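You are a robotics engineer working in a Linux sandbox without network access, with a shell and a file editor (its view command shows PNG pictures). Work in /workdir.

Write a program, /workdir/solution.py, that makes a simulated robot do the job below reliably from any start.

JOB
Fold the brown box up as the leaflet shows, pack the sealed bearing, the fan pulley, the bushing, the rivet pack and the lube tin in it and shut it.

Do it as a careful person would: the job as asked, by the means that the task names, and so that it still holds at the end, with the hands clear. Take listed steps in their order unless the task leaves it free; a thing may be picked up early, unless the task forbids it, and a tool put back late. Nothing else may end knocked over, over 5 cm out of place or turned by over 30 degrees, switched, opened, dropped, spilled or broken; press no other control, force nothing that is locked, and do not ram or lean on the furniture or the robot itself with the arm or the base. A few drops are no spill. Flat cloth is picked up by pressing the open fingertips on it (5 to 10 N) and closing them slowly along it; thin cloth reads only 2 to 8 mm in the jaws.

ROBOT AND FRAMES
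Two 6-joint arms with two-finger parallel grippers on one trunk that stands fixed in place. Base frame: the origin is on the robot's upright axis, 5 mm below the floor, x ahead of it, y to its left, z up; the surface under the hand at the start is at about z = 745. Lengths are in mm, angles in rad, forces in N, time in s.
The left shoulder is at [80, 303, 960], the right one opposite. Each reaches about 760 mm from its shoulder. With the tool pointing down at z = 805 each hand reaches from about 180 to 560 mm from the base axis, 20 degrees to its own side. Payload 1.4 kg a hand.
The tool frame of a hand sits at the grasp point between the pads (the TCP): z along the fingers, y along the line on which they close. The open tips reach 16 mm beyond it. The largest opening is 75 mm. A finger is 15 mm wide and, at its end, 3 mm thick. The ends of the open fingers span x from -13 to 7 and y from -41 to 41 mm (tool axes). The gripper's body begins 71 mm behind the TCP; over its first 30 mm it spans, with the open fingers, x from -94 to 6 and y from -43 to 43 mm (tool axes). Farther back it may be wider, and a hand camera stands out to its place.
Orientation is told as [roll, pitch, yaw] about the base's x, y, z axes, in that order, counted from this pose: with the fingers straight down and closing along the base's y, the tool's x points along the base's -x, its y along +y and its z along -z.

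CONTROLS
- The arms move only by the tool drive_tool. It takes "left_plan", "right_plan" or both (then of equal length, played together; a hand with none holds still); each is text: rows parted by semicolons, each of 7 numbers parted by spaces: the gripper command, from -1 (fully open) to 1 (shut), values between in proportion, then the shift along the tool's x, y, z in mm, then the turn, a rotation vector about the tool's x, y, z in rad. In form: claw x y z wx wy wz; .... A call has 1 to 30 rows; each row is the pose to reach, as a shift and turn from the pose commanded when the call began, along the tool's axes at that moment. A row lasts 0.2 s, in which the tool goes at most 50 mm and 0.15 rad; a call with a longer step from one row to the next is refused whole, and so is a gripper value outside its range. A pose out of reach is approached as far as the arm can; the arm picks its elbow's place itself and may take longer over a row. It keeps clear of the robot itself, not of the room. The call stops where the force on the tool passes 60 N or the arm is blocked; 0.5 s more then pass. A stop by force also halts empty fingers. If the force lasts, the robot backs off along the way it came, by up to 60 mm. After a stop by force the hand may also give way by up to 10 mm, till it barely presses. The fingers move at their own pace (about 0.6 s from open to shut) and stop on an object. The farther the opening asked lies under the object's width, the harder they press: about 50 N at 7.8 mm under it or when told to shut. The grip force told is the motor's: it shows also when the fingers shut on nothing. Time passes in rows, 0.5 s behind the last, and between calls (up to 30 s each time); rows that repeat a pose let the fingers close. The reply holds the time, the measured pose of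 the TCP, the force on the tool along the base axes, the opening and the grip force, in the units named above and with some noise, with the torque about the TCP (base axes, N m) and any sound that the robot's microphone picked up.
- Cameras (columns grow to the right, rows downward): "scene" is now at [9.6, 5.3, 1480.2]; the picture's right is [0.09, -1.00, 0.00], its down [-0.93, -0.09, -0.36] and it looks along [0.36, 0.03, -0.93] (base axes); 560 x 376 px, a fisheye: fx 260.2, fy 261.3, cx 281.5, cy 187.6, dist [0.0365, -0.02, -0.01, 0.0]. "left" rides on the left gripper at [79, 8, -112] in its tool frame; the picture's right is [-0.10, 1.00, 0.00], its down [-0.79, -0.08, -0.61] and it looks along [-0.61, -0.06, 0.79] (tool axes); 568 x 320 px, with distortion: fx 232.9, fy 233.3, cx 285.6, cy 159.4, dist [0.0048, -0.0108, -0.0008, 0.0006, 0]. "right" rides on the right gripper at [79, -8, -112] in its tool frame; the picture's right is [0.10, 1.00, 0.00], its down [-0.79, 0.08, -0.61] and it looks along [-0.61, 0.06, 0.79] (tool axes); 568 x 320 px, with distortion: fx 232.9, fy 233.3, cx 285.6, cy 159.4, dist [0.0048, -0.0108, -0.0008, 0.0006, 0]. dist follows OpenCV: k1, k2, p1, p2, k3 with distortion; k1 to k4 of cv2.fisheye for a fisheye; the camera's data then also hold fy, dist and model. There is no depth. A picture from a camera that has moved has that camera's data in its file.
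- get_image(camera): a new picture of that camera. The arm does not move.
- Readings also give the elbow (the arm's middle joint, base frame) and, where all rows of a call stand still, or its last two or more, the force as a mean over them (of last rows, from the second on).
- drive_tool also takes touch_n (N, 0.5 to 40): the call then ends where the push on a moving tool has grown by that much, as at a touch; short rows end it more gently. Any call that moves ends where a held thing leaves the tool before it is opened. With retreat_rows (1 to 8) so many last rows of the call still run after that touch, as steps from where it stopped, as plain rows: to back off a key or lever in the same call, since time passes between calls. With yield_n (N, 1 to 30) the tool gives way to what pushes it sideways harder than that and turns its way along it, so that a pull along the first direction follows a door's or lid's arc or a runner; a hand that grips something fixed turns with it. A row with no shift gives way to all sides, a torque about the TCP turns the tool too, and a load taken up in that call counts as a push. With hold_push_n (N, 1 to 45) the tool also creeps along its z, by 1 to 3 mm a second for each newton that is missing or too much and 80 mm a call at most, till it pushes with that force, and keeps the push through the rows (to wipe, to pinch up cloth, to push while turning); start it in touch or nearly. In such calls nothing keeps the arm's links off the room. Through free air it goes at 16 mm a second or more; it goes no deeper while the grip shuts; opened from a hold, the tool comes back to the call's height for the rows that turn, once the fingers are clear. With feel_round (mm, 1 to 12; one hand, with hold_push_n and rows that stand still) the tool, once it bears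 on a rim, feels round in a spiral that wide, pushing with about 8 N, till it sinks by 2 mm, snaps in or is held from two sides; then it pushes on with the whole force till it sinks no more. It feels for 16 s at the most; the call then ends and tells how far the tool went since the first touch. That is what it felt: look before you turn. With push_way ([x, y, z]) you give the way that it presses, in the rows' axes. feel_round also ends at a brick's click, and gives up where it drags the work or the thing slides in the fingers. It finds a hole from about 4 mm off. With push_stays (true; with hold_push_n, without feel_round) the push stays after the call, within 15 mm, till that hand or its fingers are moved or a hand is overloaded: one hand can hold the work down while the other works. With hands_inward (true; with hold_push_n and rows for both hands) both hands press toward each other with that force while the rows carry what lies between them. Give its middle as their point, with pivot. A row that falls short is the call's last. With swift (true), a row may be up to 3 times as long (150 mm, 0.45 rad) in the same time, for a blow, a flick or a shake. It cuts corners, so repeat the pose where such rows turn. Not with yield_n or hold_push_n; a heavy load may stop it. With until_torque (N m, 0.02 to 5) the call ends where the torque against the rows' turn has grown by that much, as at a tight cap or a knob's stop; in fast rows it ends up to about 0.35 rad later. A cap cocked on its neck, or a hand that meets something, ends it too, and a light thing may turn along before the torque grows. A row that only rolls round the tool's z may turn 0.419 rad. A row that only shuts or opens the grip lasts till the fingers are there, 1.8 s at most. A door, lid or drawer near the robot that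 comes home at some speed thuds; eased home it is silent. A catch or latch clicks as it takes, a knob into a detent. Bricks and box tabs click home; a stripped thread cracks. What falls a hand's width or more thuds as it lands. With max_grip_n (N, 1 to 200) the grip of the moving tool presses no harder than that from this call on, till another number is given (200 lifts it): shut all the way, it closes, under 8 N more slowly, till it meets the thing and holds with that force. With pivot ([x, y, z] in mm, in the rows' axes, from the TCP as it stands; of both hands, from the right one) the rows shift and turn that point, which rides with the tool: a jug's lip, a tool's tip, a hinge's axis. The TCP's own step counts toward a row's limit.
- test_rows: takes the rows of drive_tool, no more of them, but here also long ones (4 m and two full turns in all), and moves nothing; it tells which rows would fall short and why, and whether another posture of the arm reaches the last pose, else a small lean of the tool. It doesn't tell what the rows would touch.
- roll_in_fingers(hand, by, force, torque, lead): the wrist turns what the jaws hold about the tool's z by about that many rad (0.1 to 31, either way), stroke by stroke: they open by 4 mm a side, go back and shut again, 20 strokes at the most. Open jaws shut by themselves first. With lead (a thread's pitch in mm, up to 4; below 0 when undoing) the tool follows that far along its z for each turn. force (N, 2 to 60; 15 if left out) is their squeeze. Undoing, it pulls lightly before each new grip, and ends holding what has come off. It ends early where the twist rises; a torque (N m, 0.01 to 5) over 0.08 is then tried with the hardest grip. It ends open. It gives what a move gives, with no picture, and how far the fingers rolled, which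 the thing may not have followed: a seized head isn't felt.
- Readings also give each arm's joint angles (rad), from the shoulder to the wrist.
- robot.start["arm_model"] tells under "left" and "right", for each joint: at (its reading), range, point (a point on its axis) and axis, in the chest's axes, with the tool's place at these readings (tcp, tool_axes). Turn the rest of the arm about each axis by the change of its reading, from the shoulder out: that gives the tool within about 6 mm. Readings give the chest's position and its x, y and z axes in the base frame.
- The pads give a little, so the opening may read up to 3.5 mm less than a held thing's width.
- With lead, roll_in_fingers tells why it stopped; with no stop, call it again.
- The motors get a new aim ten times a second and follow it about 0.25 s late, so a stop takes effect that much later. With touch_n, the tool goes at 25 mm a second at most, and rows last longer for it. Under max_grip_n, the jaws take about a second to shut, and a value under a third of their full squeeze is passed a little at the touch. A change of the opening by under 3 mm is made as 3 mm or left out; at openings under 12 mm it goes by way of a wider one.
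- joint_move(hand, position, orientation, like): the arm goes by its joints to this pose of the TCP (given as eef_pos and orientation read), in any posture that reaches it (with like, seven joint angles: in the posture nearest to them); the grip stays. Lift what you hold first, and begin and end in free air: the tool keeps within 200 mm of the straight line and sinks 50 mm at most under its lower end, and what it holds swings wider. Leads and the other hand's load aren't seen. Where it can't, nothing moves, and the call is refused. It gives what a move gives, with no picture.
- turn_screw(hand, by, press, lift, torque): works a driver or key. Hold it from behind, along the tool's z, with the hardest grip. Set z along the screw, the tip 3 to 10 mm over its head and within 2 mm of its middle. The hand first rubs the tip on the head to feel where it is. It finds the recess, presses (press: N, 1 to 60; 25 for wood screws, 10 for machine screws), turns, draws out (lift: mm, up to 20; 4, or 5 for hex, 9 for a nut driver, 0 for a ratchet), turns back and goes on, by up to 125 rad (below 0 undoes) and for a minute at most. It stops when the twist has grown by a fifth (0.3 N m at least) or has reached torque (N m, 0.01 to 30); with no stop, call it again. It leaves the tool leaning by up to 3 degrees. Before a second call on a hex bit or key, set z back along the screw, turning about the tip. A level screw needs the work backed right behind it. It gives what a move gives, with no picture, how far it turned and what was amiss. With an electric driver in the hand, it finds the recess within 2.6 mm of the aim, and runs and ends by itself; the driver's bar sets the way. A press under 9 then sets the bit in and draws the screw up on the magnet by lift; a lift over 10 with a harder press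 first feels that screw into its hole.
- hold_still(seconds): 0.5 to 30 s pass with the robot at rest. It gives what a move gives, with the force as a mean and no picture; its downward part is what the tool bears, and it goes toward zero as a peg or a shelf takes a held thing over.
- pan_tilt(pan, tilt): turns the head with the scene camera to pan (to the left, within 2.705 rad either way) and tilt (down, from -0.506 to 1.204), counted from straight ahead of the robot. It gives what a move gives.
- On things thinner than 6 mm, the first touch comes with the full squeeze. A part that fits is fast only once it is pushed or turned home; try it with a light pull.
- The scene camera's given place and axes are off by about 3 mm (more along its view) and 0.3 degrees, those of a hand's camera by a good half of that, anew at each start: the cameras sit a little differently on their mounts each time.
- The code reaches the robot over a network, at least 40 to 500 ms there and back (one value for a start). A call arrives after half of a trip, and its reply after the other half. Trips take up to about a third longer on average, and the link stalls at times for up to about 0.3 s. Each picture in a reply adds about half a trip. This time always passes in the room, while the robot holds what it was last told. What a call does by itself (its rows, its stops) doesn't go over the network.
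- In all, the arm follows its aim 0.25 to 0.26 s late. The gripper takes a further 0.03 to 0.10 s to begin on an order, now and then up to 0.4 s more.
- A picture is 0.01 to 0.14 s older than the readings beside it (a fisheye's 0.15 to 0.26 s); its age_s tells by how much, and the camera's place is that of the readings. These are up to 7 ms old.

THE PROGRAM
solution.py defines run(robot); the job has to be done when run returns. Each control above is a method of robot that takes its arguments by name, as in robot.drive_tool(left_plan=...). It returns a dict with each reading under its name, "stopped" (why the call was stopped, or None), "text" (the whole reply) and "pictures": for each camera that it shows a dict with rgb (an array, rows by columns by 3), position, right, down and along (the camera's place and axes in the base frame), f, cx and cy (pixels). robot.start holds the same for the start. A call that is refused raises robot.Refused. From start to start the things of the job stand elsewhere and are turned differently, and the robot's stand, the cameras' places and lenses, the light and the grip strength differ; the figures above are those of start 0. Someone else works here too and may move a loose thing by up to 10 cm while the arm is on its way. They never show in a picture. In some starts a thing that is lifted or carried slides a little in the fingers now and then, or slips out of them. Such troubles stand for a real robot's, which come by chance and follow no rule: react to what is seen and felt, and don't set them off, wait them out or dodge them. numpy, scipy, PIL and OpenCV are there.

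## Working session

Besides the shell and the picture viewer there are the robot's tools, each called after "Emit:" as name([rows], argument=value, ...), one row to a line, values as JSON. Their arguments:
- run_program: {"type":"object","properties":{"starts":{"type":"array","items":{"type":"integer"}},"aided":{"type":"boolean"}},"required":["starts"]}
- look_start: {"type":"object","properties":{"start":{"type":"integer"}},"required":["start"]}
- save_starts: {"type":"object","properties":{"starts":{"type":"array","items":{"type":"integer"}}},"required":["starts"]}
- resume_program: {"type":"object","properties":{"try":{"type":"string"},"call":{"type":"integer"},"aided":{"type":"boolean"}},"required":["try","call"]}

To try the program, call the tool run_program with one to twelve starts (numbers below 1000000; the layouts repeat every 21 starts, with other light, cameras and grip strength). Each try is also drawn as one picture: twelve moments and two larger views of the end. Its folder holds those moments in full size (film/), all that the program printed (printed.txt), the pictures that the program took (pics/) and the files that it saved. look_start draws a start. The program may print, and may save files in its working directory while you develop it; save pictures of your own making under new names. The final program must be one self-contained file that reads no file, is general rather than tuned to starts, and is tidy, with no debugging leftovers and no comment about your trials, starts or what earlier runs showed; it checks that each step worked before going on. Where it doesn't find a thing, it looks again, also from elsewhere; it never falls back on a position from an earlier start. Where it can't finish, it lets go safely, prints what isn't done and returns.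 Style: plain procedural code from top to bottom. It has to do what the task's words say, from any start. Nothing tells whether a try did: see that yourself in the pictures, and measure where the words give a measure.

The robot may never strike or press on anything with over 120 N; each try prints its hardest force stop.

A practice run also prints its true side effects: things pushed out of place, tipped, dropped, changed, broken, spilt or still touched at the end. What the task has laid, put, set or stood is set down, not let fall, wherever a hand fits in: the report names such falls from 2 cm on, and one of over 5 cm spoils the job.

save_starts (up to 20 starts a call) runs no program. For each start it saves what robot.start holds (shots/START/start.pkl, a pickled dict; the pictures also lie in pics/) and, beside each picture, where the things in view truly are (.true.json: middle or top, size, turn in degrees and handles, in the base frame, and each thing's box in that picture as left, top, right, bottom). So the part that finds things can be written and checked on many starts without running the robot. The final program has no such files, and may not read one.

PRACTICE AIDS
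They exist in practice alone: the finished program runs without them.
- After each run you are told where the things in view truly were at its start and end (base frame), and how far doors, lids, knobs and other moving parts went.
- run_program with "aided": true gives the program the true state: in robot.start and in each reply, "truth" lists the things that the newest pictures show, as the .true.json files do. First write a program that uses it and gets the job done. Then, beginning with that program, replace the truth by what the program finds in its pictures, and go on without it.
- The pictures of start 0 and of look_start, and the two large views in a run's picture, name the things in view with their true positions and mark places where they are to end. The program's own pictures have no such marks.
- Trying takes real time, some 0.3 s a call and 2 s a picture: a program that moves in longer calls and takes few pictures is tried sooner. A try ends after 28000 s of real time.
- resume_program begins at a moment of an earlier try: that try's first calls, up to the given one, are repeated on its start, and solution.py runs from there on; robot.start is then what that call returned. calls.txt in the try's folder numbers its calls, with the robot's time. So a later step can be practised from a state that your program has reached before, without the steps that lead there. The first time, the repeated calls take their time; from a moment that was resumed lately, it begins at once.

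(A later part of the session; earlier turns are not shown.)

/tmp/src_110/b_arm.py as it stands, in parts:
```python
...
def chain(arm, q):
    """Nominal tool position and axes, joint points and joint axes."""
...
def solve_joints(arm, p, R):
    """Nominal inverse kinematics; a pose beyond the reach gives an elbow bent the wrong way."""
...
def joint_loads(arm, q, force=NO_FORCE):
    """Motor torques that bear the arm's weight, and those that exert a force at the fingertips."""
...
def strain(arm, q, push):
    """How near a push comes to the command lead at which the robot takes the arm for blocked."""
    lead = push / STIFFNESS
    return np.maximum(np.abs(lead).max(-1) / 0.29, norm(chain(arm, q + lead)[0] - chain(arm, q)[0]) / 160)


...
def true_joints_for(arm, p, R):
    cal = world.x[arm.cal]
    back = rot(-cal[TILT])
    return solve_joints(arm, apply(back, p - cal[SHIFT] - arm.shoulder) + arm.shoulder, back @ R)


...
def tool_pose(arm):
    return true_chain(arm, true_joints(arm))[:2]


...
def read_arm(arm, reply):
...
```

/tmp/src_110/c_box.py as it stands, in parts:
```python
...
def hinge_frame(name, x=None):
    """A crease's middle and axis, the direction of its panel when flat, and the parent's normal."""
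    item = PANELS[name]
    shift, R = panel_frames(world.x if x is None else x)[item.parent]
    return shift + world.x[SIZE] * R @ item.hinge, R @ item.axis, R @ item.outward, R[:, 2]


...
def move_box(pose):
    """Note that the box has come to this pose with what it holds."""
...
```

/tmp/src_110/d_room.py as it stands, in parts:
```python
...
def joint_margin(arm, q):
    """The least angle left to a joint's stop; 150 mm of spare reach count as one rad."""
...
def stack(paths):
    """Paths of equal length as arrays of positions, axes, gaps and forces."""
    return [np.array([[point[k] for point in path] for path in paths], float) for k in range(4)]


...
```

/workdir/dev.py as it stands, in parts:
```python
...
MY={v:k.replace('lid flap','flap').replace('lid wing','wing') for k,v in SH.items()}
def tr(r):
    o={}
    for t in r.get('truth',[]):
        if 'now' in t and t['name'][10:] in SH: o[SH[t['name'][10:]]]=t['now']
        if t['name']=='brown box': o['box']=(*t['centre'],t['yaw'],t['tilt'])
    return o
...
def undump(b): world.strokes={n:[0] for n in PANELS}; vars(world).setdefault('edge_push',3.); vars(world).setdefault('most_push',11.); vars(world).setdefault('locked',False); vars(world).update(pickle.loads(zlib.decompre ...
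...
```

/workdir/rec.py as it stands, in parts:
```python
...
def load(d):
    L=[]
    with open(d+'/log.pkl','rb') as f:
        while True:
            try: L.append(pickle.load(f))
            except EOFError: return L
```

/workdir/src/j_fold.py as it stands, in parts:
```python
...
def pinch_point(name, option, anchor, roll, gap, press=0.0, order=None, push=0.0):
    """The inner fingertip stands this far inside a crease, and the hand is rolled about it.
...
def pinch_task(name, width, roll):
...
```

```bash
cd /workdir && cat src/g_look.py; cat relook.py
```

```text
# ---------------------------------------------------------------- looking

CLOSE_VIEW = 480                # the distance up to which a hand camera tells the parts apart


def hand_axes(closing, pitch=0.0, down=-EZ):
    """Tool axes with the jaws along a direction and the body leaning toward the camera's side."""
    z = blend(down, -cross(closing, down), pitch)
    return np.stack([cross(closing, z), closing + 0 * z, z], -1)


def everything_but(arm, *parts):
    return fixed_blocks() + card_blocks() + part_blocks(*parts) + [table_block()] + arm_blocks(other(arm))


def viewpoints(arm, targets, low, high, room, reach=np.inf):
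    """Postures in free air near some points, with the share of these that the hand camera sees."""
    random = np.random.default_rng(1)
    count = 1500
    p = random.choice(targets, count) + random.uniform([-90, -90, low], [90, 90, high], (count, 3))
    R = rot(random.uniform(-0.6, 0.6, (count, 3)) * [1, 1, 0]) \
        @ hand_axes(blend(EY, -EX, random.uniform(-2.2, 2.2, count)), np.full(count, 0.25))
    q = true_joints_for(arm, p, R)
    good = np.nonzero(joint_margin(arm, q) > 0.15)[0]
    good = good[clearance(arm, q[good], 75.0, everything_but(arm)) > room]
    local = ((targets - p[good, None]) @ R[good] - arm.camera[0]) @ arm.camera[1]
    seen = (sample(arm.blind, lens(arm.optics, local), 1) == 0) & (local[..., 2] > 0.5 * norm(local))
    return q[good], (seen & (norm(local) < reach)).mean(1)


def calibrate(arm, count=8):
    """Find an arm's errors from views of the flat blank in postures as unlike as can be."""
    rim = (np.abs(EDGE_POINTS[:, 0]) > 130) | (np.abs(EDGE_POINTS[:, 1] - 80) > 270)
    targets = card_points(world.x, EDGE_POINTS[rim][::4], EDGE_PANEL[rim][::4])
    views, visited = [], []
    while len(views) < count:
        if len(visited) > 2 * count:
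            raise Failed("the %s camera does not show the blank" % arm.hand)
        q, seen = viewpoints(arm, targets, 50, 170, 35 if len(views) > 1 else 75)
        if not len(q):
            break
        novelty = np.min([norm((q - before) * [2, 2, 1.5, 1, 1, 0.6]) for before in visited] or [1], 0)
        visited.append(q[np.argmax(novelty * np.minimum(seen, 0.4 if len(views) > 1 else 1))])
        travel_joints(arm, visited[-1], 75.0)
        view = take_view(arm)
        if fit_view(view):
            views.append(view)
    rest(arm)
    return views


def calibrate_arms():
    before = world.spread.copy()
    scene = take_view()
    fit_view(scene)
    taken = [calibrate(arm) for arm in world.arms]
    world.spread = before
    fit_view(scene)
    for views in filter(None, taken):
        fit_fingertips(views)
        log("cal", [round(fit_view(view), 2) for view in views])  # DEV


# ---------------------------------------------------------------- following the box

def slab_points():
    """Points round both faces of each panel: place, step to the next point, panel number."""
    found = []
    for item, face in product(PANELS.values(), (-1.2, 1.2)):
        for a, b in zip(item.outline, np.roll(item.outline, -1, 0)):
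            count = int(norm(b - a) / 16) + 1
            found += [np.r_[a + k / count * (b - a) + face * EZ, (b - a) / count, item.index] for k in range(count)]
    found = np.array(found)
    return found[:, :3], found[:, 3:6], found[:, 6].astype(int)


SLAB_POINTS, SLAB_STEPS, SLAB_PANEL = slab_points()


def add_evidence(view):
    """Give a view its votes for and against card, and its brightness gradient."""
    held = [block(tool_point(arm, PAD), arm.load.size / 2) for arm in world.arms if arm.load]
    usable = view.hidden + covered(view, part_blocks() + held) == 0
    votes, light = card_votes(view.warmth), cv2.GaussianBlur(np.log(view.colour.sum(-1) + 40), (0, 0), 0.7)
    view.zoom, view.pose = 1 if view.arm else 2, camera_pose(view, world.x)
    view.votes = cv2.resize(np.where(view.over_table, votes, np.minimum(votes, 0)) * usable, None,
                            fx=view.zoom, fy=view.zoom)
    view.gradient = np.dstack(np.gradient(light)[::-1]) * usable[..., None]
    return view


def silhouette(view, points):
    """The pixels of a view's votes that the card covers."""
    local = (points - view.pose[0]) @ view.pose[1]
    ahead = local[:, 2] > 0.1 * norm(local)
    pixels = np.int32(16 * (view.zoom * (lens(view.picture, local[ahead]) + 0.5) - 0.5))
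    mask = np.zeros(view.votes.shape, np.uint8)
    for corners in filter(len, np.split(pixels, np.nonzero(np.diff(SLAB_PANEL[ahead]))[0] + 1)):
        cv2.fillConvexPoly(mask, cv2.convexHull(corners), 1, shift=4)
    return mask


def support(views, states, names=()):
    """How well the views bear out each state, by the card's silhouette and by these panels' free edges."""
    points, scores = card_points(states, SLAB_POINTS, SLAB_PANEL), np.zeros(len(states))
    for view, k in product(views, range(len(states))):
        mask = silhouette(view, points[k])
        scores[k] += cv2.mean(view.votes, mask)[0] * cv2.countNonZero(mask)
    for item in (PANELS[name] for name in names):
        free = (SLAB_PANEL == item.index) & ((SLAB_POINTS + SLAB_STEPS / 2 - item.hinge) @ item.outward > 1)
        ends = card_points(states, (SLAB_POINTS + SLAB_STEPS)[free], SLAB_PANEL[free])
        for view in views:
            a, b = project(view, points[:, free], view.pose), project(view, ends, view.pose)
            slope = dot(sample(view.gradient, np.linspace(a, b, 5)[1:]), unit(b - a)[..., ::-1] * [1, -1])
            strength = np.minimum(np.abs(slope) / 0.08, 1).mean(0) - 0.15 * (slope != 0).mean(0)
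            scores += 2 * dot(strength, np.minimum(norm(b - a), 30))
    return scores


def fit_box(views):
    """Find the box's place and its doubtful angles; returns how well its outline then fits."""
    doubts, expected = world.doubts, world.x.copy()
    for name in ("front wall", "inner wall", "back wall"):
        if 5 * DEG < angle_of(name) < 75 * DEG:
            doubts.setdefault(name, 4 * DEG)                # these go on sinking under their load
    creases, spreads = [crease(name) for name in doubts], vec(*doubts.values())
    steps = np.eye(len(world.x))[POSE + creases] \
        * np.r_[1, 1, 0.4 * DEG, np.full(len(creases), DEG)][:, None]

    def improve(changes):
        states = world.x + np.vstack([0 * world.x, changes])
        surprise = np.log1p(((states - expected)[:, creases] / spreads) ** 2).sum(1)
        best = np.argmax(support(views, states, doubts) - 50 * surprise - 3 * norm((states - expected)[:, BOX]))
        world.x = states[best]
        return best > 0

    def descend(moves, sizes):
        for size in sizes:
            while improve(size * np.vstack([moves, -moves])):
                pass

    if any(at_rest(arm) for arm in world.arms):             # else one hand keeps the box in its place
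        descend(steps[:3], (12, 4, 1.5))
    for step, index, spread in zip(steps[3:], creases, spreads):
        changes = np.arange(-12 * spread, 12 * spread, 2.5 * DEG)
        improve(np.outer(changes[np.abs(world.x[index] + changes - 55 * DEG) < 65 * DEG] / DEG, step))
    descend(np.vstack([steps, np.diff(steps[3:], axis=0)]), (4, 1.5, 0.6))
    found, world.x[POSE] = world.x[POSE], expected[POSE]
    move_box(found)
    world.doubts, agreeing, count = {}, 0, 1
    for view in views:
        mask = silhouette(view, card_points(world.x, SLAB_POINTS, SLAB_PANEL))
        votes = (view.votes * (2.0 * mask - 1))[cv2.morphologyEx(mask, cv2.MORPH_GRADIENT, np.ones((13, 13))) > 0]
        agreeing, count = agreeing + votes.sum(), count + np.abs(votes).sum()
    return agreeing / count


def doubt_all():
    fixed = FRONT + FRONT_EARS + WALLS[:2] if world.locked else []
    world.doubts = {name: 7 * DEG for name in list(PANELS)[1:] if name not in fixed}


def look(arm=None):
    """Bring the box's state up to date, with the head and one hand or with all three cameras."""
    views = [add_evidence(take_view(camera)) for camera in [None] + ([arm] if arm else world.arms)]
    quality = fit_box(views)
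    if quality < 0.7:
        log("POOR %.2f" % quality)  # DEV
        doubt_all()
        quality = fit_box(views)
    compare(quality)  # DEV
    if quality < 0.5:
        raise Failed("the box does not look as it should")
    return views


def loose_parts():
    return [name for name in PARTS if name not in world.packed]


def view_past(arm, swings):
    """The head's view with a resting arm swung aside by the first of these angles that there is room for."""
    postures = REST_JOINTS + np.outer(swings, np.eye(6)[0])
    for q in postures[clearance(arm, postures, 75.0, everything_but(arm)) > 30][:1]:
        travel_joints(arm, q)
    view = take_view()
    rest(arm)
    return view


def view_of(arm, spots):
    """A hand's view of as many of these spots on its side as it can take in."""
    near = spots[norm(spots - arm.shoulder) < np.minimum(norm(spots - other(arm).shoulder) + 50, 780)]
    q, seen = viewpoints(arm, near, 130, 260, 40, CLOSE_VIEW) if len(near) else ([], [])
    if len(q):
        travel_joints(arm, q[seen.argmax()], 75.0)
    view = take_view(arm)
    rest(arm)
    return view


def search_parts():
    """Look for the missing parts with the head, then with the hands where it does not see the table."""
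    missing, matches = [name for name in PARTS if name not in world.parts], []
    spots = level_grid(vec(450, 0, table_height()), vec(360, 800), 40).reshape(-1, 3)
    spots = unseen = spots[(off_table(spots) < 1) & (distance(spots, card_blocks()) > 10)]
    for count, arm in enumerate([None] + 6 * world.arms if missing else []):
        view = view_of(arm, unseen) if count > 2 else view_past(arm, (-1.2, -0.8, -0.4)) if arm else take_view()
        matches += scan_table(view, missing)
        if len(best_set(matches)) == len(missing):
            break
        unseen = unseen[(sample(view.hidden + covered(view, card_blocks()), project(view, unseen), 1) > 0)
                        | (norm(unseen - view.position) > (CLOSE_VIEW if view.arm else np.inf))]
        unseen = spots if count == 4 else unseen
    note_parts(best_set(matches))
    if len(world.parts) < len(PARTS):
        raise Failed("not found: " + ", ".join(name for name in PARTS if name not in world.parts))


def survey():
    """Find the blank, the table, the leaflet, the arms' errors and the parts."""
    for arm in world.arms:
        take_control(arm)
    for arm in world.arms:
        rest(arm)
    for pan in (-0.1, 0.5, -0.7):
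        call("pan_tilt", pan=pan, tilt=1.08)
        views = [view_past(arm, [0.9]) for arm in world.arms]
        if find_blank(*room_map(views)):
            break
    else:
        raise Failed("not found: the flat box")
    find_furniture(*room_map(views))
    lid_side = np.sign(np.cos(world.x[POSE][2]))
    world.front_arm = world.arms[int(lid_side > 0)]
    world.work_pose = vec(435, -120 * lid_side, (90 - 93 * lid_side) * DEG)
    calibrate_arms()
    find_furniture(*room_map(views))
    search_parts()


"""relook.py RUN:CALL ...: redo the look that ended at this call, and draw it"""
import dev,sys,rec
from dev import *
class B: n=0
ims=[]
for a in sys.argv[1:]:
    run,n=a.split(':'); n=int(n); L={x[3]['n']:x for x in rec.load(glob.glob('runs/'+run+'*')[0])[1:]}
    k=n
    while L[k][1]['camera']!='scene': k-=1
    undump(L[k][3]['world']); world.robot=B; V=[]; FRESH.clear()
    for i in range(k,n+1):
        c=L[i][1]['camera']; note_truth(L[i][2]); V.append(add_evidence(make_view(L[i][2]['pictures'][c],{a.hand:a for a in world.arms}.get(c))))
    x0=world.x.copy(); dev._est.clear(); print(a,x0[POSE],end=''); compare(fit_box(V))
    for v in V[:2]:
        im=cv2.resize(v.picture['rgb'][...,::-1],None,fx=v.zoom,fy=v.zoom); vo=np.uint8(np.dstack([128+100*v.votes]*3))
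        for x,c in((x0,(255,255,0)),(world.x,(0,0,255))):
            cs,_=cv2.findContours(silhouette(v,card_points(x,SLAB_POINTS,SLAB_PANEL)),cv2.RETR_LIST,cv2.CHAIN_APPROX_NONE); cv2.drawContours(im,cs,-1,c,1); cv2.drawContours(vo,cs,-1,c,1)
        for i in(im,vo): ims.append(cv2.resize(i[::-1,::-1] if v.arm else i[200:520,280:848],(426,240),interpolation=cv2.INTER_AREA))
sheet(ims,4)
```

```bash
cd /workdir && ./py relook.py 110_start91:642 110_start91:662 110_start91:764
```

```text
110_start91:642 [ 399.4 -147.1   -0. ]L0 0.92 Ls89 Rs90 Lfe90 Rfe90 Lbe87 Rbe94 F89 T82 I98 Fl27(36) Lw98 Rw97 @401,-158,0 err6,3,3,1
110_start91:662 [ 400.9 -157.6   -0. ]L0 0.88 Ls89 Rs90 Lfe90 Rfe90 Lbe87 Rbe94 F89 T82 I98 Fl31(48) Lw98 Rw97 @401,-160,0 err6,1,3,1
110_start91:764 [ 400.9 -162.3   -0. ]L0 0.77 Ls89 Rs90 Lfe90 Rfe90 Lbe87 Rbe94 F89 T82 I98 Fl30(61) Lw98 Rw97 @401,-162,0 err5,-5,3,0
```

View /workdir/v/a.png

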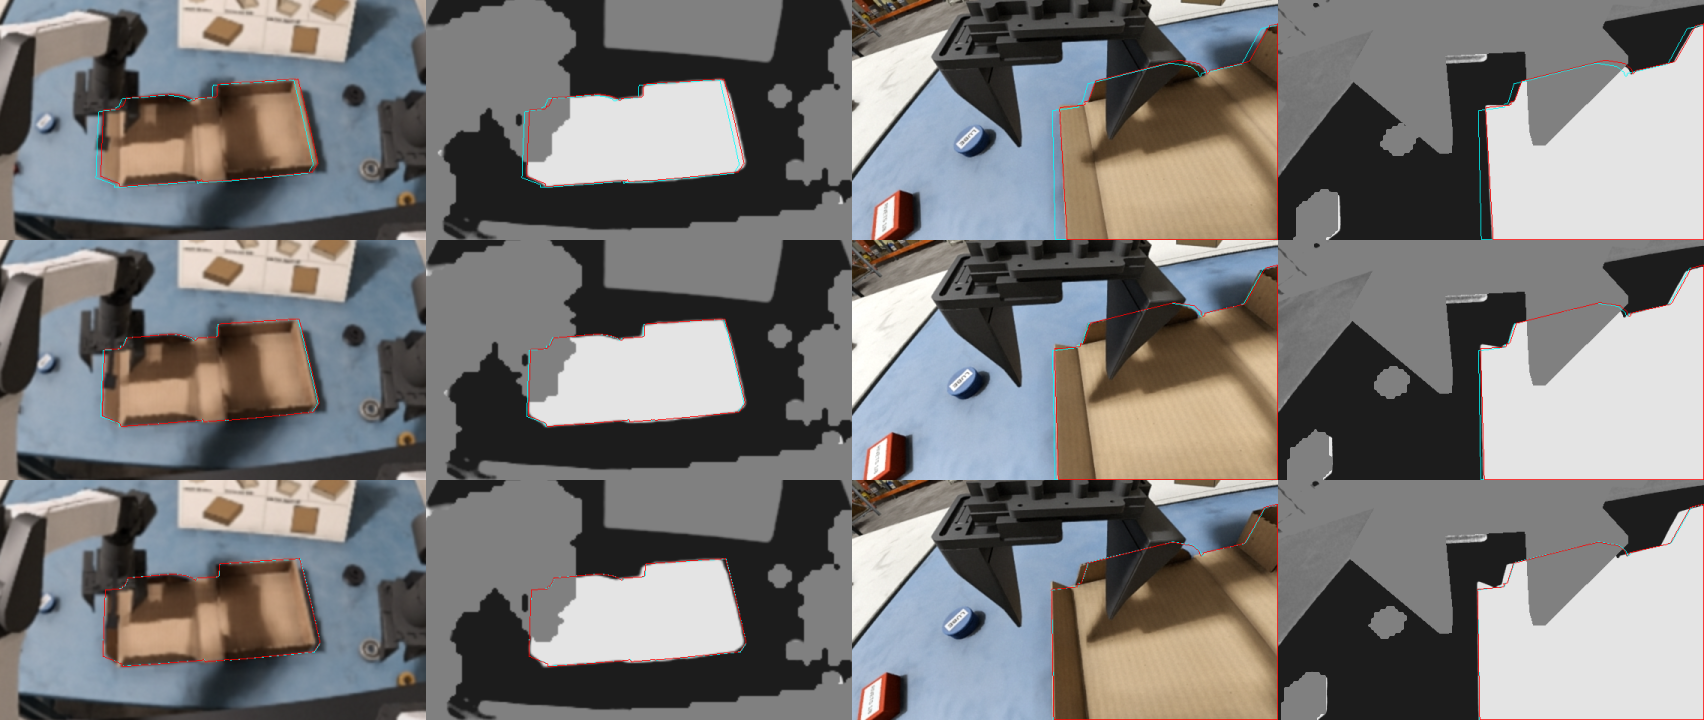

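```bash
cd /workdir && cat src/b_arm.py; sed -n "/^def rate/,\$p" src/d_room.py
```

```text
# ---------------------------------------------------------------- arm model

JOINTS = [0, 1, 3, 4, 5, 6]
SHOULDER = vec(60, 300, 0)                              # the left one, from the chest
SHOULDER_OUT, UPPER_ARM, FOREARM, FOREARM_BEND, WRIST = 20, 264, 252.2, 0.2402, 74
WRIST_TO_TCP = vec(44, 0, 166.3)
LINK_MASS = vec(0.1, 1.4, 1.0, 0.45, 0.35, 0.9)
STIFFNESS = vec(80, 80, 80, 10, 10, 10)                 # N m per rad of command lead
FRICTION = vec(7, 5, 9, 13, 17, 12) * 1e-3              # lead that sets an unloaded joint moving
LOAD_FRICTION = vec(2, 2.4, 2.2, 12, 12, 12) * 1e-3     # more lead per N m of load
LASH_TORQUE = vec(0.3, 0.3, 0.3, 0.1, 0.1, 0.1)
NO_FORCE = np.zeros(6)                                  # a force, and the tool point it acts at

# An arm's calibration: joint zeros, flex, backlash, shoulder shift and tilt, camera mount.
ZERO, FLEX, LASH, SHIFT, TILT, MOUNT = (slice(0, 6), slice(6, 12), slice(12, 18), slice(18, 21),
                                        slice(21, 24), slice(24, 30))
CAL_MEAN = np.r_[np.zeros(6), -1e-3 * vec(1, 1, 1, 5, 5, 5), np.full(6, -1e-3), np.zeros(12)]
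CAL_SPREAD = np.r_[vec(20, 20, 20, 45, 45, 45) * 1e-3, vec(0.5, 0.5, 0.6, 3, 3, 3) * 1e-3,
                   np.full(6, 1e-3), 12, 10, 8, 0.015, 0.015, 1e-4, 1.8, 1.8, 2.0, np.full(3, 0.004)]


def make_arm(start, hand, first_index):
    side = 1 if hand == "left" else -1
    arm = SimpleNamespace(
        hand=hand, side=side, cal=slice(first_index, first_index + len(CAL_MEAN)),
        shoulder=np.array(start["chest position"]) + SHOULDER * [1, side, 1],
        limits=np.array(start["arm_model"][hand]["range"])[JOINTS],
        extra=np.zeros((2, 6)), gap=75.0, way=np.zeros(6), load=None)
    arm.limits[1, 0] = -0.58                            # farther back, the upper arm meets the trunk
    read_arm(arm, start)
    arm.command = arm.q.copy()
    return arm


def chain(arm, q):
    """Nominal tool position and axes, joint points and joint axes."""
    q1, q2, q3, q4, q5, q6 = np.moveaxis(q, -1, 0)
    out, across = blend(EX, EY, -arm.side * q1), blend(EY, -EX, -arm.side * q1)
    shoulder = arm.shoulder + SHOULDER_OUT * out
    elbow = shoulder + UPPER_ARM * blend(EZ, out, q2)
    wrist = elbow + FOREARM * blend(EZ, out, q2 + q3 - FOREARM_BEND)
    ahead = blend(EZ, out, q2 + q3 + q4)
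    under = cross(across, ahead)
    hand = wrist + WRIST * ahead
    z = blend(ahead, across, arm.side * (q5 - np.pi / 2))
    x = blend(under, cross(z, under), -arm.side * q6)
    R = np.stack([x, cross(z, x), z], -1)
    points = np.stack([arm.shoulder + 0 * out, shoulder, elbow, wrist, hand - 58 * under, hand], -2)
    axes = np.stack([0 * out - arm.side * EZ, across, across, across, -arm.side * under,
                     -arm.side * z], -2)
    return hand + R @ WRIST_TO_TCP, R, points, axes


def solve_joints(arm, p, R):
    """Nominal inverse kinematics; a pose beyond the reach gives an elbow bent the wrong way."""
    hand = p - R @ WRIST_TO_TCP - arm.shoulder
    heading = np.arctan2(hand[..., 1], hand[..., 0])
    out, across = blend(EX, EY, heading), blend(EY, -EX, heading)
    x, z = R[..., 0], R[..., 2]
    slope = np.pi - np.arctan2(dot(z, out), -z[..., 2])
    ahead = blend(EZ, out, slope)
    under = cross(across, ahead)
    wrist = hand - WRIST * ahead - SHOULDER_OUT * out
    cosine = (dot(wrist, wrist) - UPPER_ARM ** 2 - FOREARM ** 2) / (2 * UPPER_ARM * FOREARM)
    bend = np.arccos(np.clip(cosine, -1, 1)) - np.maximum(cosine - 1, 0)
    q2 = np.arctan2(dot(wrist, out), wrist[..., 2]) \
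        - np.arctan2(FOREARM * np.sin(bend), UPPER_ARM + FOREARM * np.cos(bend))
    q3 = bend + FOREARM_BEND
    return np.stack([-arm.side * heading, q2, q3, slope - q2 - q3,
                     np.pi / 2 + arm.side * np.arcsin(np.clip(dot(z, across), -1, 1)),
                     -arm.side * np.arctan2(dot(x, cross(z, under)), dot(x, under))], -1)


def joint_loads(arm, q, force=NO_FORCE):
    """Motor torques that bear the arm's weight, and those that exert a force at the fingertips."""
    p, R, points, axes = chain(arm, q)
    centres = (points[..., [1, 1, 2, 5, 5, 5], :] + points[..., [1, 2, 3, 5, 5, 5], :]) / 2
    centres[..., 5, :] += R @ vec(12, 0, 45)
    outer = np.triu(np.ones((6, 6))) * LINK_MASS
    weight = 9.81e-3 * cross(axes, outer @ centres - outer.sum(1)[:, None] * points)[..., 2]
    contact = (p + apply(R, force[..., 3:]))[..., None, :]
    return weight, 1e-3 * dot(cross(axes, contact - points), force[..., None, :3])


def strain(arm, q, push):
    """How near a push comes to the command lead at which the robot takes the arm for blocked."""
    lead = push / STIFFNESS
    return np.maximum(np.abs(lead).max(-1) / 0.29, norm(chain(arm, q + lead)[0] - chain(arm, q)[0]) / 160)


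def joint_error(cal, torque):
    """True minus read joint angles."""
    return cal[..., ZERO] + cal[..., FLEX] * torque + cal[..., LASH] * np.tanh(torque / LASH_TORQUE)


def true_chain(arm, q, cal=None):
    """Tool position, tool axes and joint points in the room, for true joint angles."""
    cal = world.x[arm.cal] if cal is None else cal
    p, R, points, _ = chain(arm, q)
    tilt, origin = rot(cal[..., TILT]), arm.shoulder + cal[..., SHIFT]
    return (apply(tilt, p - arm.shoulder) + origin, tilt @ R,
            (points - arm.shoulder) @ inverse(tilt) + origin[..., None, :])


def true_joints_for(arm, p, R):
    cal = world.x[arm.cal]
    back = rot(-cal[TILT])
    return solve_joints(arm, apply(back, p - cal[SHIFT] - arm.shoulder) + arm.shoulder, back @ R)


def motor_torque(arm):
    return joint_loads(arm, arm.q)[0] + STIFFNESS * (arm.command - arm.q)


def true_joints(arm):
    return arm.q + joint_error(world.x[arm.cal], motor_torque(arm))


def tool_pose(arm):
    return true_chain(arm, true_joints(arm))[:2]


def tool_point(arm, point):
    p, R = tool_pose(arm)
    return p + R @ point


def read_arm(arm, reply):
    arm.read_p = np.array(reply[arm.hand + "_eef_pos"])
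    arm.read_R = Rotation.from_euler("xyz", reply[arm.hand + "_orientation"]).as_matrix() @ TOOL_DOWN
    arm.q = solve_joints(arm, arm.read_p, arm.read_R)
    arm.read_gap = reply[arm.hand + "_finger_gap"]
    arm.read_grip = reply[arm.hand + "_grip_force"]


def rate(arm, keys, costs, blocks, touched, guarded, keep=60):
    """Rate stacked key poses by their room at the joints and around the arm; under 0 is unusable."""
    p, R, gap, force = keys
    q = true_joints_for(arm, p, R)
    ease = joint_ease(arm, q)
    rating = np.full(ease.shape, -1.0)
    order = np.argsort(costs - np.minimum(ease, 1), kind="stable")
    order = order[ease[order] > 0]
    for first in range(0, len(order), keep):
        some = order[first:first + keep]
        if rating.max() >= min(ease[some[0]], 1) - costs[some[0]] + 2:
            break
        push = joint_loads(arm, q[some], force[some])[1]
        aim = q[some] + push / STIFFNESS
        worst = np.minimum.reduce([
            np.interp(strain(arm, q[some], push).max(-1), (1, 1.22, 1.55, 2), (1, 0.12, 0, -1)),
            ease[some], (joint_margin(arm, aim).min(-1) - 0.04) / 0.15,
            (clearance(arm, q[some], gap[some], blocks, touched).min(-1) - 2) / 20,
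            clearance(arm, aim, gap[some], BODY_BLOCKS).min(-1) / 10,
            np.where(force[some, :, 2] < -10, -off_table(p[some]) / 30 - 1.2, 1).min(-1)])
        apart = (distance(arm_balls(arm, aim, gap[some]), guarded) - GUARD_RADII).min((-1, -2))
        merit = np.minimum(worst, 1) + np.minimum(apart / 40 - 1, 0) - costs[some]
        rating[some] = np.where(worst > 0, np.maximum(merit + 2, 0.01), -1)
    return rating


def ranked(options, keys_of, cost_of, arms=None, blocks=(), touched=None, guarded=(), count=1):
    """Each arm's best (rating, arm, option) for a motion whose key poses depend on the option."""
    keys, costs = stack([keys_of(*option) for option in options]), vec(*[cost_of(*o) for o in options])
    touched = (card_blocks() if touched is None else touched) + [table_block()]
    found = []
    for arm in arms or world.arms:
        rating = rate(arm, keys, costs, fixed_blocks() + list(blocks), touched, guarded)
        found += [(rating[k], arm, options[k]) for k in np.argsort(-rating)[:count] if rating[k] > 0]
    return sorted(found, key=lambda item: -item[0])


def choose(what, *arguments, **options):
    found = ranked(*arguments, **options)
    if not found:
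        raise Failed("no arm has room to " + what)
    log("choose", what, found[0][1].hand[0], [v if isinstance(v, str) else round(float(v), 1) for v in found[0][2]], round(found[0][0] - 2, 2))  # DEV
    return found[0][1:]
```

```bash
cd /workdir && cat > t24.py <<'E'
import sys,glob,re
K={'left side':'Ls','right side':'Rs','front wall':'I','left wing':'Lw','right wing':'Rw','flap':'Fl'}
for d in sorted(sum([glob.glob(f'runs/{a}*') for a in sys.argv[1:]],[])):
    o=[];name=None;T={};t=None;cnt=0
    for l in open(d+'/log.txt'):
        w=l.split()
        if not w: continue
        T.update(re.findall(r'(\w+)=(-?\d+)',l))
        if w[0]=='##':
            n=' '.join(w[4:-1])
            if n in K and n!=name: name=n; o.append('|'+K[n]); cnt=0
        if w[0]=='tilt': t=w[1]
        if w[0]=='pinch' and t:
            m=re.match(r'(-?\d\.\d)(\.*)(-?\d\.\d)(\.*)',t); a=int(T.get(K[name],0)); slid=float(re.search(r'(-?[\d.]+) ?\] want',l)[1]); cnt+=1
            if cnt<5: o.append('%s/%d/%d/%d>%d%s'%(m[1],len(m[2]),len(m[4]),t.count('['),a,'(%d)'%slid if abs(slid)>9 else ''))
            t=None
    print(d[14:],*o)
E
./py t24.py 101 110
```

```text
75 |Ls -1.7/4/4/1>40(-11) -1.8/3/4/1>58(-11) -1.7/3/4/1>69(-10) |Rs -2.3/0/2/3>0 -2.8/0/2/3>0 -2.3/0/2/3>0 -2.7/0/3/3>0 |I -2.0/4/7/1>11(10) -2.2/5/8/1>48(11) |Lw -3.2/0/2/2>5(45) -1.8/6/5/1>53(-11) |Rw -2.0/1/1/2>9(-10) -3.3/0/1/2>51(-16) |Fl -3.3/0/4/1>45(-9)
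76 |Ls -2.6/0/3/1>0 -2.5/0/3/1>4 -2.6/0/3/1>38 -2.8/0/2/1>49(-10) |Rs -2.1/2/3/2>4(-9) -2.8/0/1/1>39(-9) |I -1.9/10/6/2>15 |Lw -2.5/0/2/2>7 -2.9/0/1/2>47(-11) |Rw -3.0/0/1/2>4 -2.9/0/3/1>48 |Fl -3.3/0/4/1>46
81 |Rs -3.4/0/1/1>38 -3.4/0/2/1>52(-9) |Ls -2.0/4/2/2>39 -1.9/4/4/2>52 |I -2.7/0/4/1>37 |Lw -2.8/0/1/2>45(-12) |Rw -3.4/0/1/2>16 -2.8/0/2/2>62 |Fl -2.9/0/5/1>43
82 |Ls -2.7/0/4/1>8(-12) -2.7/0/3/2>44(-14) -2.6/0/3/1>28(-15) -2.6/0/2/2>70(-11) |Rs -3.6/0/2/2>5(-18) -3.3/0/2/2>42(-16) -3.3/0/2/1>54(-17) |I -3.4/0/4/1>6 -3.1/0/4/1>21 |Lw -2.1/2/4/2>44(-15) -2.1/3/4/2>62(-18) |Rw -2.8/0/3/2>6 -2.6/0/2/1>44 -2.5/0/4/2>62 |Fl -1.0/5/7/1>10 -1.5/2/7/1>54(-11)
83 |Ls -2.2/5/4/2>39 -2.0/6/7/2>52(-11) |Rs -2.2/1/2/1>7 -3.4/0/2/2>41 |I -2.4/0/5/1>40(-9) |Lw -2.6/0/2/2>11 -2.9/0/1/2>55 -2.8/0/2/2>69 |Rw -2.1/1/2/1>9 -2.9/0/2/2>52(-10) |Fl -3.0/0/4/1>47
94 |Rs -3.0/0/2/1>8(-9) -3.7/0/2/1>38(35) -2.9/0/3/1>47 |Ls -2.4/0/3/1>3(54) -2.5/0/2/1>39(-10) -2.5/0/4/1>26(-12) -2.3/0/2/1>29(-11) |I -2.6/0/5/1>12 |Lw -2.7/0/4/1>44(-16) -2.7/0/5/1>66(-14) |Rw -2.0/2/2/1>44(-12) |Fl -3.4/0/2/1>46(-12)
84 |Ls -2.7/0/1/1>12(-11) -2.5/0/2/1>50(-9) -2.7/0/1/1>61(-11) -2.4/0/4/1>76 |Rs -1.6/2/3/2>6 -3.2/0/1/2>42(-10) -2.7/0/1/2>51 |I -2.4/0/4/1>37 |Lw -2.1/4/5/2>12 -2.0/4/5/2>52 |Rw -3.8/0/2/1>46(-14) |Fl -2.5/0/1/1>43
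85 |Rs -2.5/0/1/1>40(-13) -2.4/0/2/1>44(28) -2.4/0/3/3>44 -2.1/5/4/1>58(-18) |Ls -3.3/0/2/1>8(-12) -3.1/0/2/1>43(-11) |I -2.3/0/5/1>33(13) |Lw -3.4/0/1/1>6(-12) -1.9/2/1/1>40 -2.9/0/2/1>66 |Rw -2.6/0/1/1>43(-11) -2.5/0/2/2>54(-10) |Fl -2.7/0/4/1>46(-13)
86 |Ls -1.5/7/7/1>8(-10) -2.5/0/4/1>45(-9) -2.3/0/3/1>57(-10) -2.2/9/10/1>71(-9) |Rs -3.5/0/2/1>6 -2.7/0/1/1>39 |I -1.7/10/12/1>35 -1.9/10/6/2>52 |Lw -1.9/2/4/2>11(-9) -2.0/3/4/2>51(-14) -1.8/1/4/3>61(-20) |Rw -2.5/0/1/1>8 -2.6/0/2/1>47 |Fl -2.6/0/5/1>45(-9)
87 |Ls -1.1/10/7/2>0(-9) -1.2/10/6/2>41(-10) -1.1/11/6/2>53(-15) -1.1/10/7/2>63(-9) |Rs -3.3/0/1/2>39 -3.2/0/2/1>49 |I -2.5/0/5/1>5(12) -1.9/10/8/1>5 -1.8/9/7/1>14 -1.6/9/6/2>59(-13) |Lw -2.6/0/2/2>15 -2.6/0/2/2>59 |Rw -2.3/0/1/1>9 -2.0/2/3/2>50(-9) |Fl -3.1/0/3/1>42
88 |Rs -3.3/0/5/1>0(-9) -3.3/0/5/1>10(-14) -3.3/0/5/1>50(-15) -3.3/0/5/3>65(-24) |Ls -3.3/0/2/1>2 -3.0/0/3/1>6 -3.0/0/1/2>46 -2.8/0/1/2>58(-11) |I -2.7/0/6/1>0(14) -2.6/0/4/1>0 -2.7/0/4/1>4 -2.7/0/4/1>20 |Lw -2.8/0/1/3>2(-14) -2.8/0/1/3>43(-22) -2.7/0/2/2>58(-22) |Rw -2.5/0/2/1>7 -2.5/0/3/1>52(-13) |Fl -2.6/0/4/1>47(-12) -2.6/0/4/1>59(-18)
89 |Ls -3.0/0/5/1>38 -3.0/0/4/1>49(-9) -3.0/0/3/1>60(-9) |Rs -2.5/0/2/1>12 -2.4/0/1/2>47 |I -2.1/10/12/1>36 |Lw -2.7/0/2/2>9 -3.0/0/2/2>55(-9) |Rw -3.2/0/1/2>47(-9) |Fl -2.2/0/4/1>43
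90 |Ls -1.6/10/7/2>0(-20) -1.4/10/6/2>6(-25) -1.5/10/7/3>38 -1.5/7/6/3>48 |Rs -2.9/0/1/3>0 -2.7/0/3/1>0 -1.8/4/3/2>0(14) -2.2/2/3/3>0
91 |Ls -2.6/0/3/1>39 -2.5/0/3/1>54(-9) |Rs -3.6/0/2/2>10(-9) -3.6/0/2/2>17 -2.6/0/2/1>53 |I -2.2/0/5/1>13 |Lw -2.3/0/4/1>10 -2.4/0/3/1>51 |Rw -2.8/0/2/1>7 -3.1/0/2/1>48 |Fl -2.8/0/6/1>46 -2.4/0/4/1>59 -2.6/0/4/1>74 -2.5/0/4/1>97
```

```bash
cd /workdir && cat > t25.py <<'E'
"""t25.py RUN a b name: fingertip heights step by step"""
import sys,re,rec,glob
from dev import *
d=glob.glob('runs/'+sys.argv[1]+'*')[0]; a,b=map(int,sys.argv[2:4]); name=sys.argv[4]
for nm,k,r,note in rec.load(d)[1:]:
    if note['n']>b: break
    if 'world' in note: undump(note['world'])
    for arm in getattr(world,'arms',[]):
        if 'left_eef_pos' in r: read_arm(arm,r)
        if arm.hand+'_plan' in k:
            rows=k[arm.hand+'_plan'].split(';'); row=np.array(rows[-1].split(),float); p,R=chain(arm,arm.command)[:2]
            arm.command=solve_joints(arm,p+R@row[1:4],R@rot(row[4:])); arm.gap=37.5*(1-row[0])
            if note['n']>=a:
                hinge,axis,outward,up=hinge_frame(name); p,R=tool_pose(arm); f=np.sign(R[:,1]@outward)
                ti,to=(p+R@vec(1,s*f*arm.read_gap/2,16)-hinge for s in(-1,1))
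                F=np.array(r[arm.hand+'_contact_force']); T=np.array(r[arm.hand+'_wrist_torque'])
                t=tr(r)
                print(note['n'],len(rows),'h %.2f in %.1f,%.2f out %.1f,%.2f gap %.1f %.0f F %.1f,%.1f T %.2f'%(75*f*R[2,1],ti@outward,ti[2],to@outward,to[2],arm.read_gap,arm.read_grip,F@outward,F[2],T@axis),t.get({v:k for k,v in MY.items()}[name]))
E
./py t25.py 110_start90 54 84 "left side"; echo; ./py t25.py 110_start90 414 455 "right side"
```

```text
54 8 h -3.73 in -17.1,10.93 out 57.6,7.21 gap 74.9 0 F -1.4,1.2 T 0.04 0.0
55 9 h -1.33 in -10.7,-7.08 out 64.1,-8.41 gap 74.9 0 F -1.8,26.4 T -0.56 0.0
56 4 h -2.04 in -15.9,0.88 out 58.9,-1.16 gap 74.9 0 F 0.8,2.6 T -0.07 0.0
57 9 h -3.18 in -21.0,12.40 out 53.8,9.22 gap 74.9 0 F 1.4,2.0 T -0.03 0.0
58 10 h -1.59 in -17.8,-6.48 out 56.6,-8.06 gap 74.5 0 F -5.2,28.0 T 0.19 0.0
59 1 h -1.54 in -17.6,-6.72 out 56.8,-8.25 gap 74.5 0 F -6.0,27.5 T 0.16 0.0
60 1 h -1.49 in -17.5,-6.76 out 56.9,-8.24 gap 74.5 0 F -5.8,28.7 T 0.20 0.0
61 1 h -1.47 in -17.7,-6.48 out 56.8,-7.94 gap 74.5 0 F -6.4,29.0 T 0.36 0.0
62 1 h -1.59 in -17.6,-6.32 out 56.8,-7.90 gap 74.5 0 F -5.8,29.2 T 0.44 0.0
63 1 h -1.55 in -17.6,-6.29 out 56.9,-7.83 gap 74.5 0 F -6.7,29.3 T 0.54 0.0
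64 1 h -1.55 in -17.5,-6.40 out 56.9,-7.93 gap 74.5 0 F -5.0,29.6 T 0.66 0.0
65 1 h -1.81 in -17.4,-6.30 out 57.1,-8.10 gap 74.5 0 F -5.7,31.4 T 0.64 0.0
66 1 h -1.80 in -17.4,-6.21 out 57.1,-8.00 gap 74.5 0 F -7.2,29.1 T 0.98 0.0
67 1 h -1.85 in -17.4,-5.96 out 57.1,-7.80 gap 74.5 0 F -8.1,30.5 T 1.01 0.0
68 1 h -2.33 in -17.2,-5.50 out 57.2,-7.81 gap 74.5 0 F -7.3,32.0 T 1.14 0.0
69 1 h -2.46 in -17.3,-5.31 out 57.2,-7.76 gap 74.5 0 F -6.9,31.2 T 1.10 0.0
70 1 h -2.60 in -17.5,-5.33 out 57.0,-7.91 gap 74.5 0 F -6.5,31.9 T 1.10 0.0
71 1 h -2.52 in -17.4,-5.36 out 57.1,-7.86 gap 74.5 0 F -7.5,31.2 T 1.08 0.0
72 1 h -2.58 in -17.5,-5.41 out 57.0,-7.98 gap 74.5 0 F -5.9,31.4 T 1.07 0.0
73 1 h -2.55 in -17.2,-5.42 out 56.8,-7.94 gap 74.1 0 F -5.7,30.6 T 1.02 0.0
74 1 h -2.29 in -17.6,-5.81 out 56.9,-8.09 gap 74.5 0 F -5.8,28.3 T 0.92 0.0
75 1 h -1.96 in -17.7,-6.06 out 56.8,-8.01 gap 74.5 0 F -5.3,28.7 T 0.85 0.0
76 5 h -2.03 in -6.3,-6.82 out 54.8,-8.47 gap 61.2 7 F -2.1,29.8 T -0.20 0.0
77 5 h -2.25 in -3.1,-6.61 out 54.7,-8.34 gap 57.8 5 F -2.3,27.3 T -0.02 0.0
78 5 h -2.25 in -3.0,-6.62 out 54.8,-8.35 gap 57.8 5 F -1.7,27.5 T -0.01 0.0
79 1 h -2.15 in -2.9,-6.74 out 54.8,-8.40 gap 57.8 5 F -2.9,28.7 T -0.05 0.0
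80 1 h -2.18 in -2.7,-6.78 out 55.1,-8.46 gap 57.8 4 F -0.7,28.2 T -0.29 0.0
81 1 h -2.08 in -2.7,-7.13 out 55.1,-8.73 gap 57.8 4 F 0.2,28.4 T -0.35 0.0
82 1 h -2.13 in -2.8,-6.88 out 55.0,-8.52 gap 57.8 5 F -0.9,28.3 T -0.49 0.0
83 1 h -2.02 in -3.3,-7.07 out 54.5,-8.62 gap 57.8 6 F 0.9,28.4 T -0.83 0.0
84 1 h -1.99 in -2.9,-7.10 out 54.9,-8.63 gap 57.8 6 F 0.6,27.1 T -0.93 0.1

414 9 h -3.74 in -25.3,-3.54 out 48.2,-7.21 gap 73.7 0 F -8.5,29.7 T 0.88 0.1
415 4 h -4.10 in -24.7,1.04 out 50.0,-3.05 gap 74.9 0 F -0.4,1.7 T 0.19 0.1
416 10 h -4.72 in -21.8,4.37 out 52.8,-0.34 gap 74.9 0 F -4.3,1.3 T 0.00 0.1
417 9 h -2.89 in -17.9,-4.55 out 56.9,-7.44 gap 74.9 1 F 1.4,30.2 T -1.31 0.1
418 1 h -2.21 in -17.9,-4.45 out 56.9,-6.66 gap 74.9 1 F 1.4,30.8 T -1.31 0.1
419 5 h -3.46 in -17.6,-4.59 out 44.1,-7.45 gap 61.9 10 F -0.2,31.0 T -1.15 0.1
420 5 h -2.36 in -12.3,-3.46 out 46.9,-5.33 gap 59.3 1 F -3.1,29.6 T -1.10 0.9
421 5 h -2.36 in -12.3,-3.46 out 46.9,-5.33 gap 59.3 1 F -4.7,30.6 T -1.02 0.9
422 1 h -2.65 in -13.6,-4.74 out 45.5,-6.83 gap 59.3 2 F -0.3,30.4 T -1.10 0.9
423 1 h -2.32 in -13.7,-4.73 out 45.4,-6.57 gap 59.3 2 F -0.5,32.0 T -1.11 0.9
424 1 h -1.47 in -13.7,-4.76 out 45.5,-5.93 gap 59.3 2 F 0.3,31.1 T -1.11 0.9
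425 5 h -1.78 in -12.9,-4.62 out 38.3,-5.83 gap 51.3 11 F -2.1,30.5 T -1.04 1.0
426 5 h -1.08 in -9.6,-5.08 out 39.3,-5.79 gap 49.0 2 F -1.6,30.3 T -1.00 0.6
427 5 h -1.08 in -9.6,-5.08 out 39.3,-5.79 gap 49.0 2 F -0.8,31.4 T -1.01 0.6
428 1 h -1.09 in -9.8,-5.15 out 39.1,-5.86 gap 49.0 2 F -1.4,32.1 T -1.01 0.5
429 1 h -0.26 in -9.8,-5.15 out 39.2,-5.32 gap 49.0 2 F -2.1,31.7 T -0.99 0.5
430 5 h -0.26 in -9.7,-5.05 out 36.7,-5.21 gap 46.4 6 F -2.4,31.4 T -1.00 0.5
431 5 h -0.10 in -9.5,-5.19 out 36.9,-5.25 gap 46.4 6 F -1.5,31.4 T -0.99 0.5
432 5 h -0.09 in -9.2,-5.06 out 36.7,-5.12 gap 46.0 15 F -0.8,30.5 T -0.95 0.5
433 1 h 0.22 in -8.1,-4.15 out 37.9,-4.02 gap 46.0 15 F -5.8,31.0 T -0.87 0.5
434 1 h -0.10 in -8.2,-4.43 out 37.7,-4.49 gap 46.0 15 F -6.7,31.1 T -0.85 0.5
435 1 h -0.89 in -7.8,-4.08 out 38.1,-4.63 gap 46.0 15 F -4.5,30.8 T -0.86 0.5
436 1 h -1.44 in -7.5,-3.91 out 38.5,-4.79 gap 46.0 14 F -6.2,30.1 T -0.83 0.3
437 1 h -1.67 in -7.5,-3.93 out 38.4,-4.96 gap 46.0 14 F -6.4,31.0 T -0.82 0.0
438 1 h -2.52 in -7.0,-4.00 out 38.9,-5.54 gap 46.0 14 F -4.7,30.0 T -0.69 -0.0
439 1 h -3.03 in -7.1,-4.28 out 38.8,-6.14 gap 46.0 14 F -5.8,30.8 T -0.68 -0.0
440 26 h 37.92 in -16.4,-1.32 out 17.3,18.45 gap 39.1 0 F 6.8,16.6 T -0.15 0.0
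441 9 h 20.02 in -19.8,9.14 out 52.3,29.14 gap 74.9 0 F -3.8,-0.3 T 0.05 0.1
442 4 h 19.11 in -20.2,56.89 out 52.1,75.97 gap 74.9 0 F -0.2,-1.5 T 0.05 0.1
445 8 h -3.20 in -32.8,12.30 out 41.9,9.11 gap 74.9 0 F -0.3,2.2 T 0.01 0.1
446 9 h -2.67 in -31.6,-2.79 out 43.1,-5.45 gap 74.9 0 F -0.8,29.7 T -1.23 0.1
447 1 h -3.16 in -33.8,-4.56 out 40.9,-7.72 gap 74.9 0 F 0.9,30.2 T -1.29 0.1
448 1 h -2.65 in -33.8,-4.66 out 40.9,-7.31 gap 74.9 0 F 2.2,30.5 T -1.36 0.1
449 1 h -2.32 in -33.8,-4.49 out 40.9,-6.81 gap 74.9 0 F 1.0,30.7 T -1.33 0.1
450 5 h -2.97 in -32.0,-3.54 out 31.0,-6.03 gap 63.1 11 F -2.3,31.1 T -1.06 0.1
451 5 h -3.16 in -32.6,-4.10 out 30.3,-6.76 gap 63.1 11 F -1.1,32.4 T -1.21 0.1
452 5 h -2.96 in -31.8,-3.80 out 31.2,-6.29 gap 63.1 16 F -1.9,32.0 T -1.22 0.1
453 26 h 37.19 in -32.5,-1.18 out 6.1,20.89 gap 44.5 0 F 6.9,18.7 T -0.20 0.0
454 9 h 20.51 in -31.5,8.82 out 40.4,29.31 gap 74.9 0 F -4.0,0.7 T 0.06 0.1
455 4 h 19.37 in -34.9,59.34 out 37.3,78.68 gap 74.9 0 F 0.1,-2.4 T 0.07 0.1
```

```bash
cd /workdir && cat > t26.py <<'E'
from dev import *
undump(open('runs/110_start90/ck_461.pkl','rb').read())
opts=pinch_task('right side',48,31*DEG)[0]
for name in('right side','left side'):
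 for yaw in (-3,-25,20):
  print(name,yaw)
  for x in (320,350,380,410,440):
    row=[]
    for y in (-280,-200,-120,-40,40,120):
        move_box(vec(x,y,yaw*DEG)); best=(0,'-',0)
        for arm in world.arms:
            for o in opts:
                pts=[pinch_point(name,o,19,r*DEG,64,30,None,9) for r in(0,12)]+pinch_task(name,48,31*DEG)[1](*o)
                p,R,g,f=(v[0] for v in stack([pts])); q=true_joints_for(arm,p,R)
                if joint_margin(arm,q).min()<.08: continue
                s=strain(arm,q[:2],joint_loads(arm,q[:2],f[:2])[1]).max()
                best=max(best,(30/s,arm.hand[0],round(o[2]/DEG)))
        row.append('%2.0f%s%-2d'%best)
    print('  ',x,*row)
E
./py t26.py
```

```text
right side -3
   320 31r2  32r2  33r2  33r2  32l2  32l2 
   350 29r2  30r2  31r2  31r2  30l2  30l2 
   380 28r2  29r2  29r2  29r2  28l2  28l2 
   410 27r2  27r2  28r2  25r10 23l2  27l2 
   440 26r2  26r2  25r10  0-0   0-0  24l2 
right side -25
   320 34r2  38r2  41r2  42r2  40r2  32r10
   350 33r2  35r2  38r2  38r2  36r2  30r10
   380 31r2  33r2  35r2  35r2  31r10 26l2 
   410 29r2  31r2  33r2  33r2  29r10 25l2 
   440 28r2  30r2  31r2  28r10 23r20  0-0 
right side 20
   320 32r2  29r2  31l10 38l2  40l2  39l2 
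   350 30r2  28r2  27r2  35l2  37l2  36l2 
   380 29r2  27r2  26r2  29l10 34l2  34l2 
   410 28r2  26r2  25r2  24l20 32l2  32l2 
   440 26r2  25r2   0-0   0-0  24l20 30l2 
left side -3
   320 30r20 45r20 53l10 56r10 54r10 50r10
   350 30r20 41r20 49r20 50r10 55r10 50r10
   380 29r2  38r20 49r20 47l20 51r10 43l20
   410 29r2  37r20 50r20 49l20 51l20 40l20
   440 29r2  35r20 46r20 51l20 47l20 37l20
left side -25
   320 50r20 54r10 49r10 49r2  46r2  40r2 
   350 51r20 52r10 51r10 52r2  48r2  37r10
   380 49r20 48r10 54r10 49r2  50r2  36r10
   410 47r20 48r20 55r10 50r10 48r2  31r20
   440 45r20 49r20 55r10 52r10 45r10 31r20
left side 20
   320 35r20 28r10 42l2  49l2  50r20 54l10
   350 35r20 28r2  40l10 50l2  50l10 55l10
   380 35r20 28r2  34l20 49l10 52l10 53l10
   410 34r20 29r2  34l20 50l10 55l10 48l10
   440 34r20 29r2  30r2  48l10 54l10 47l20
```

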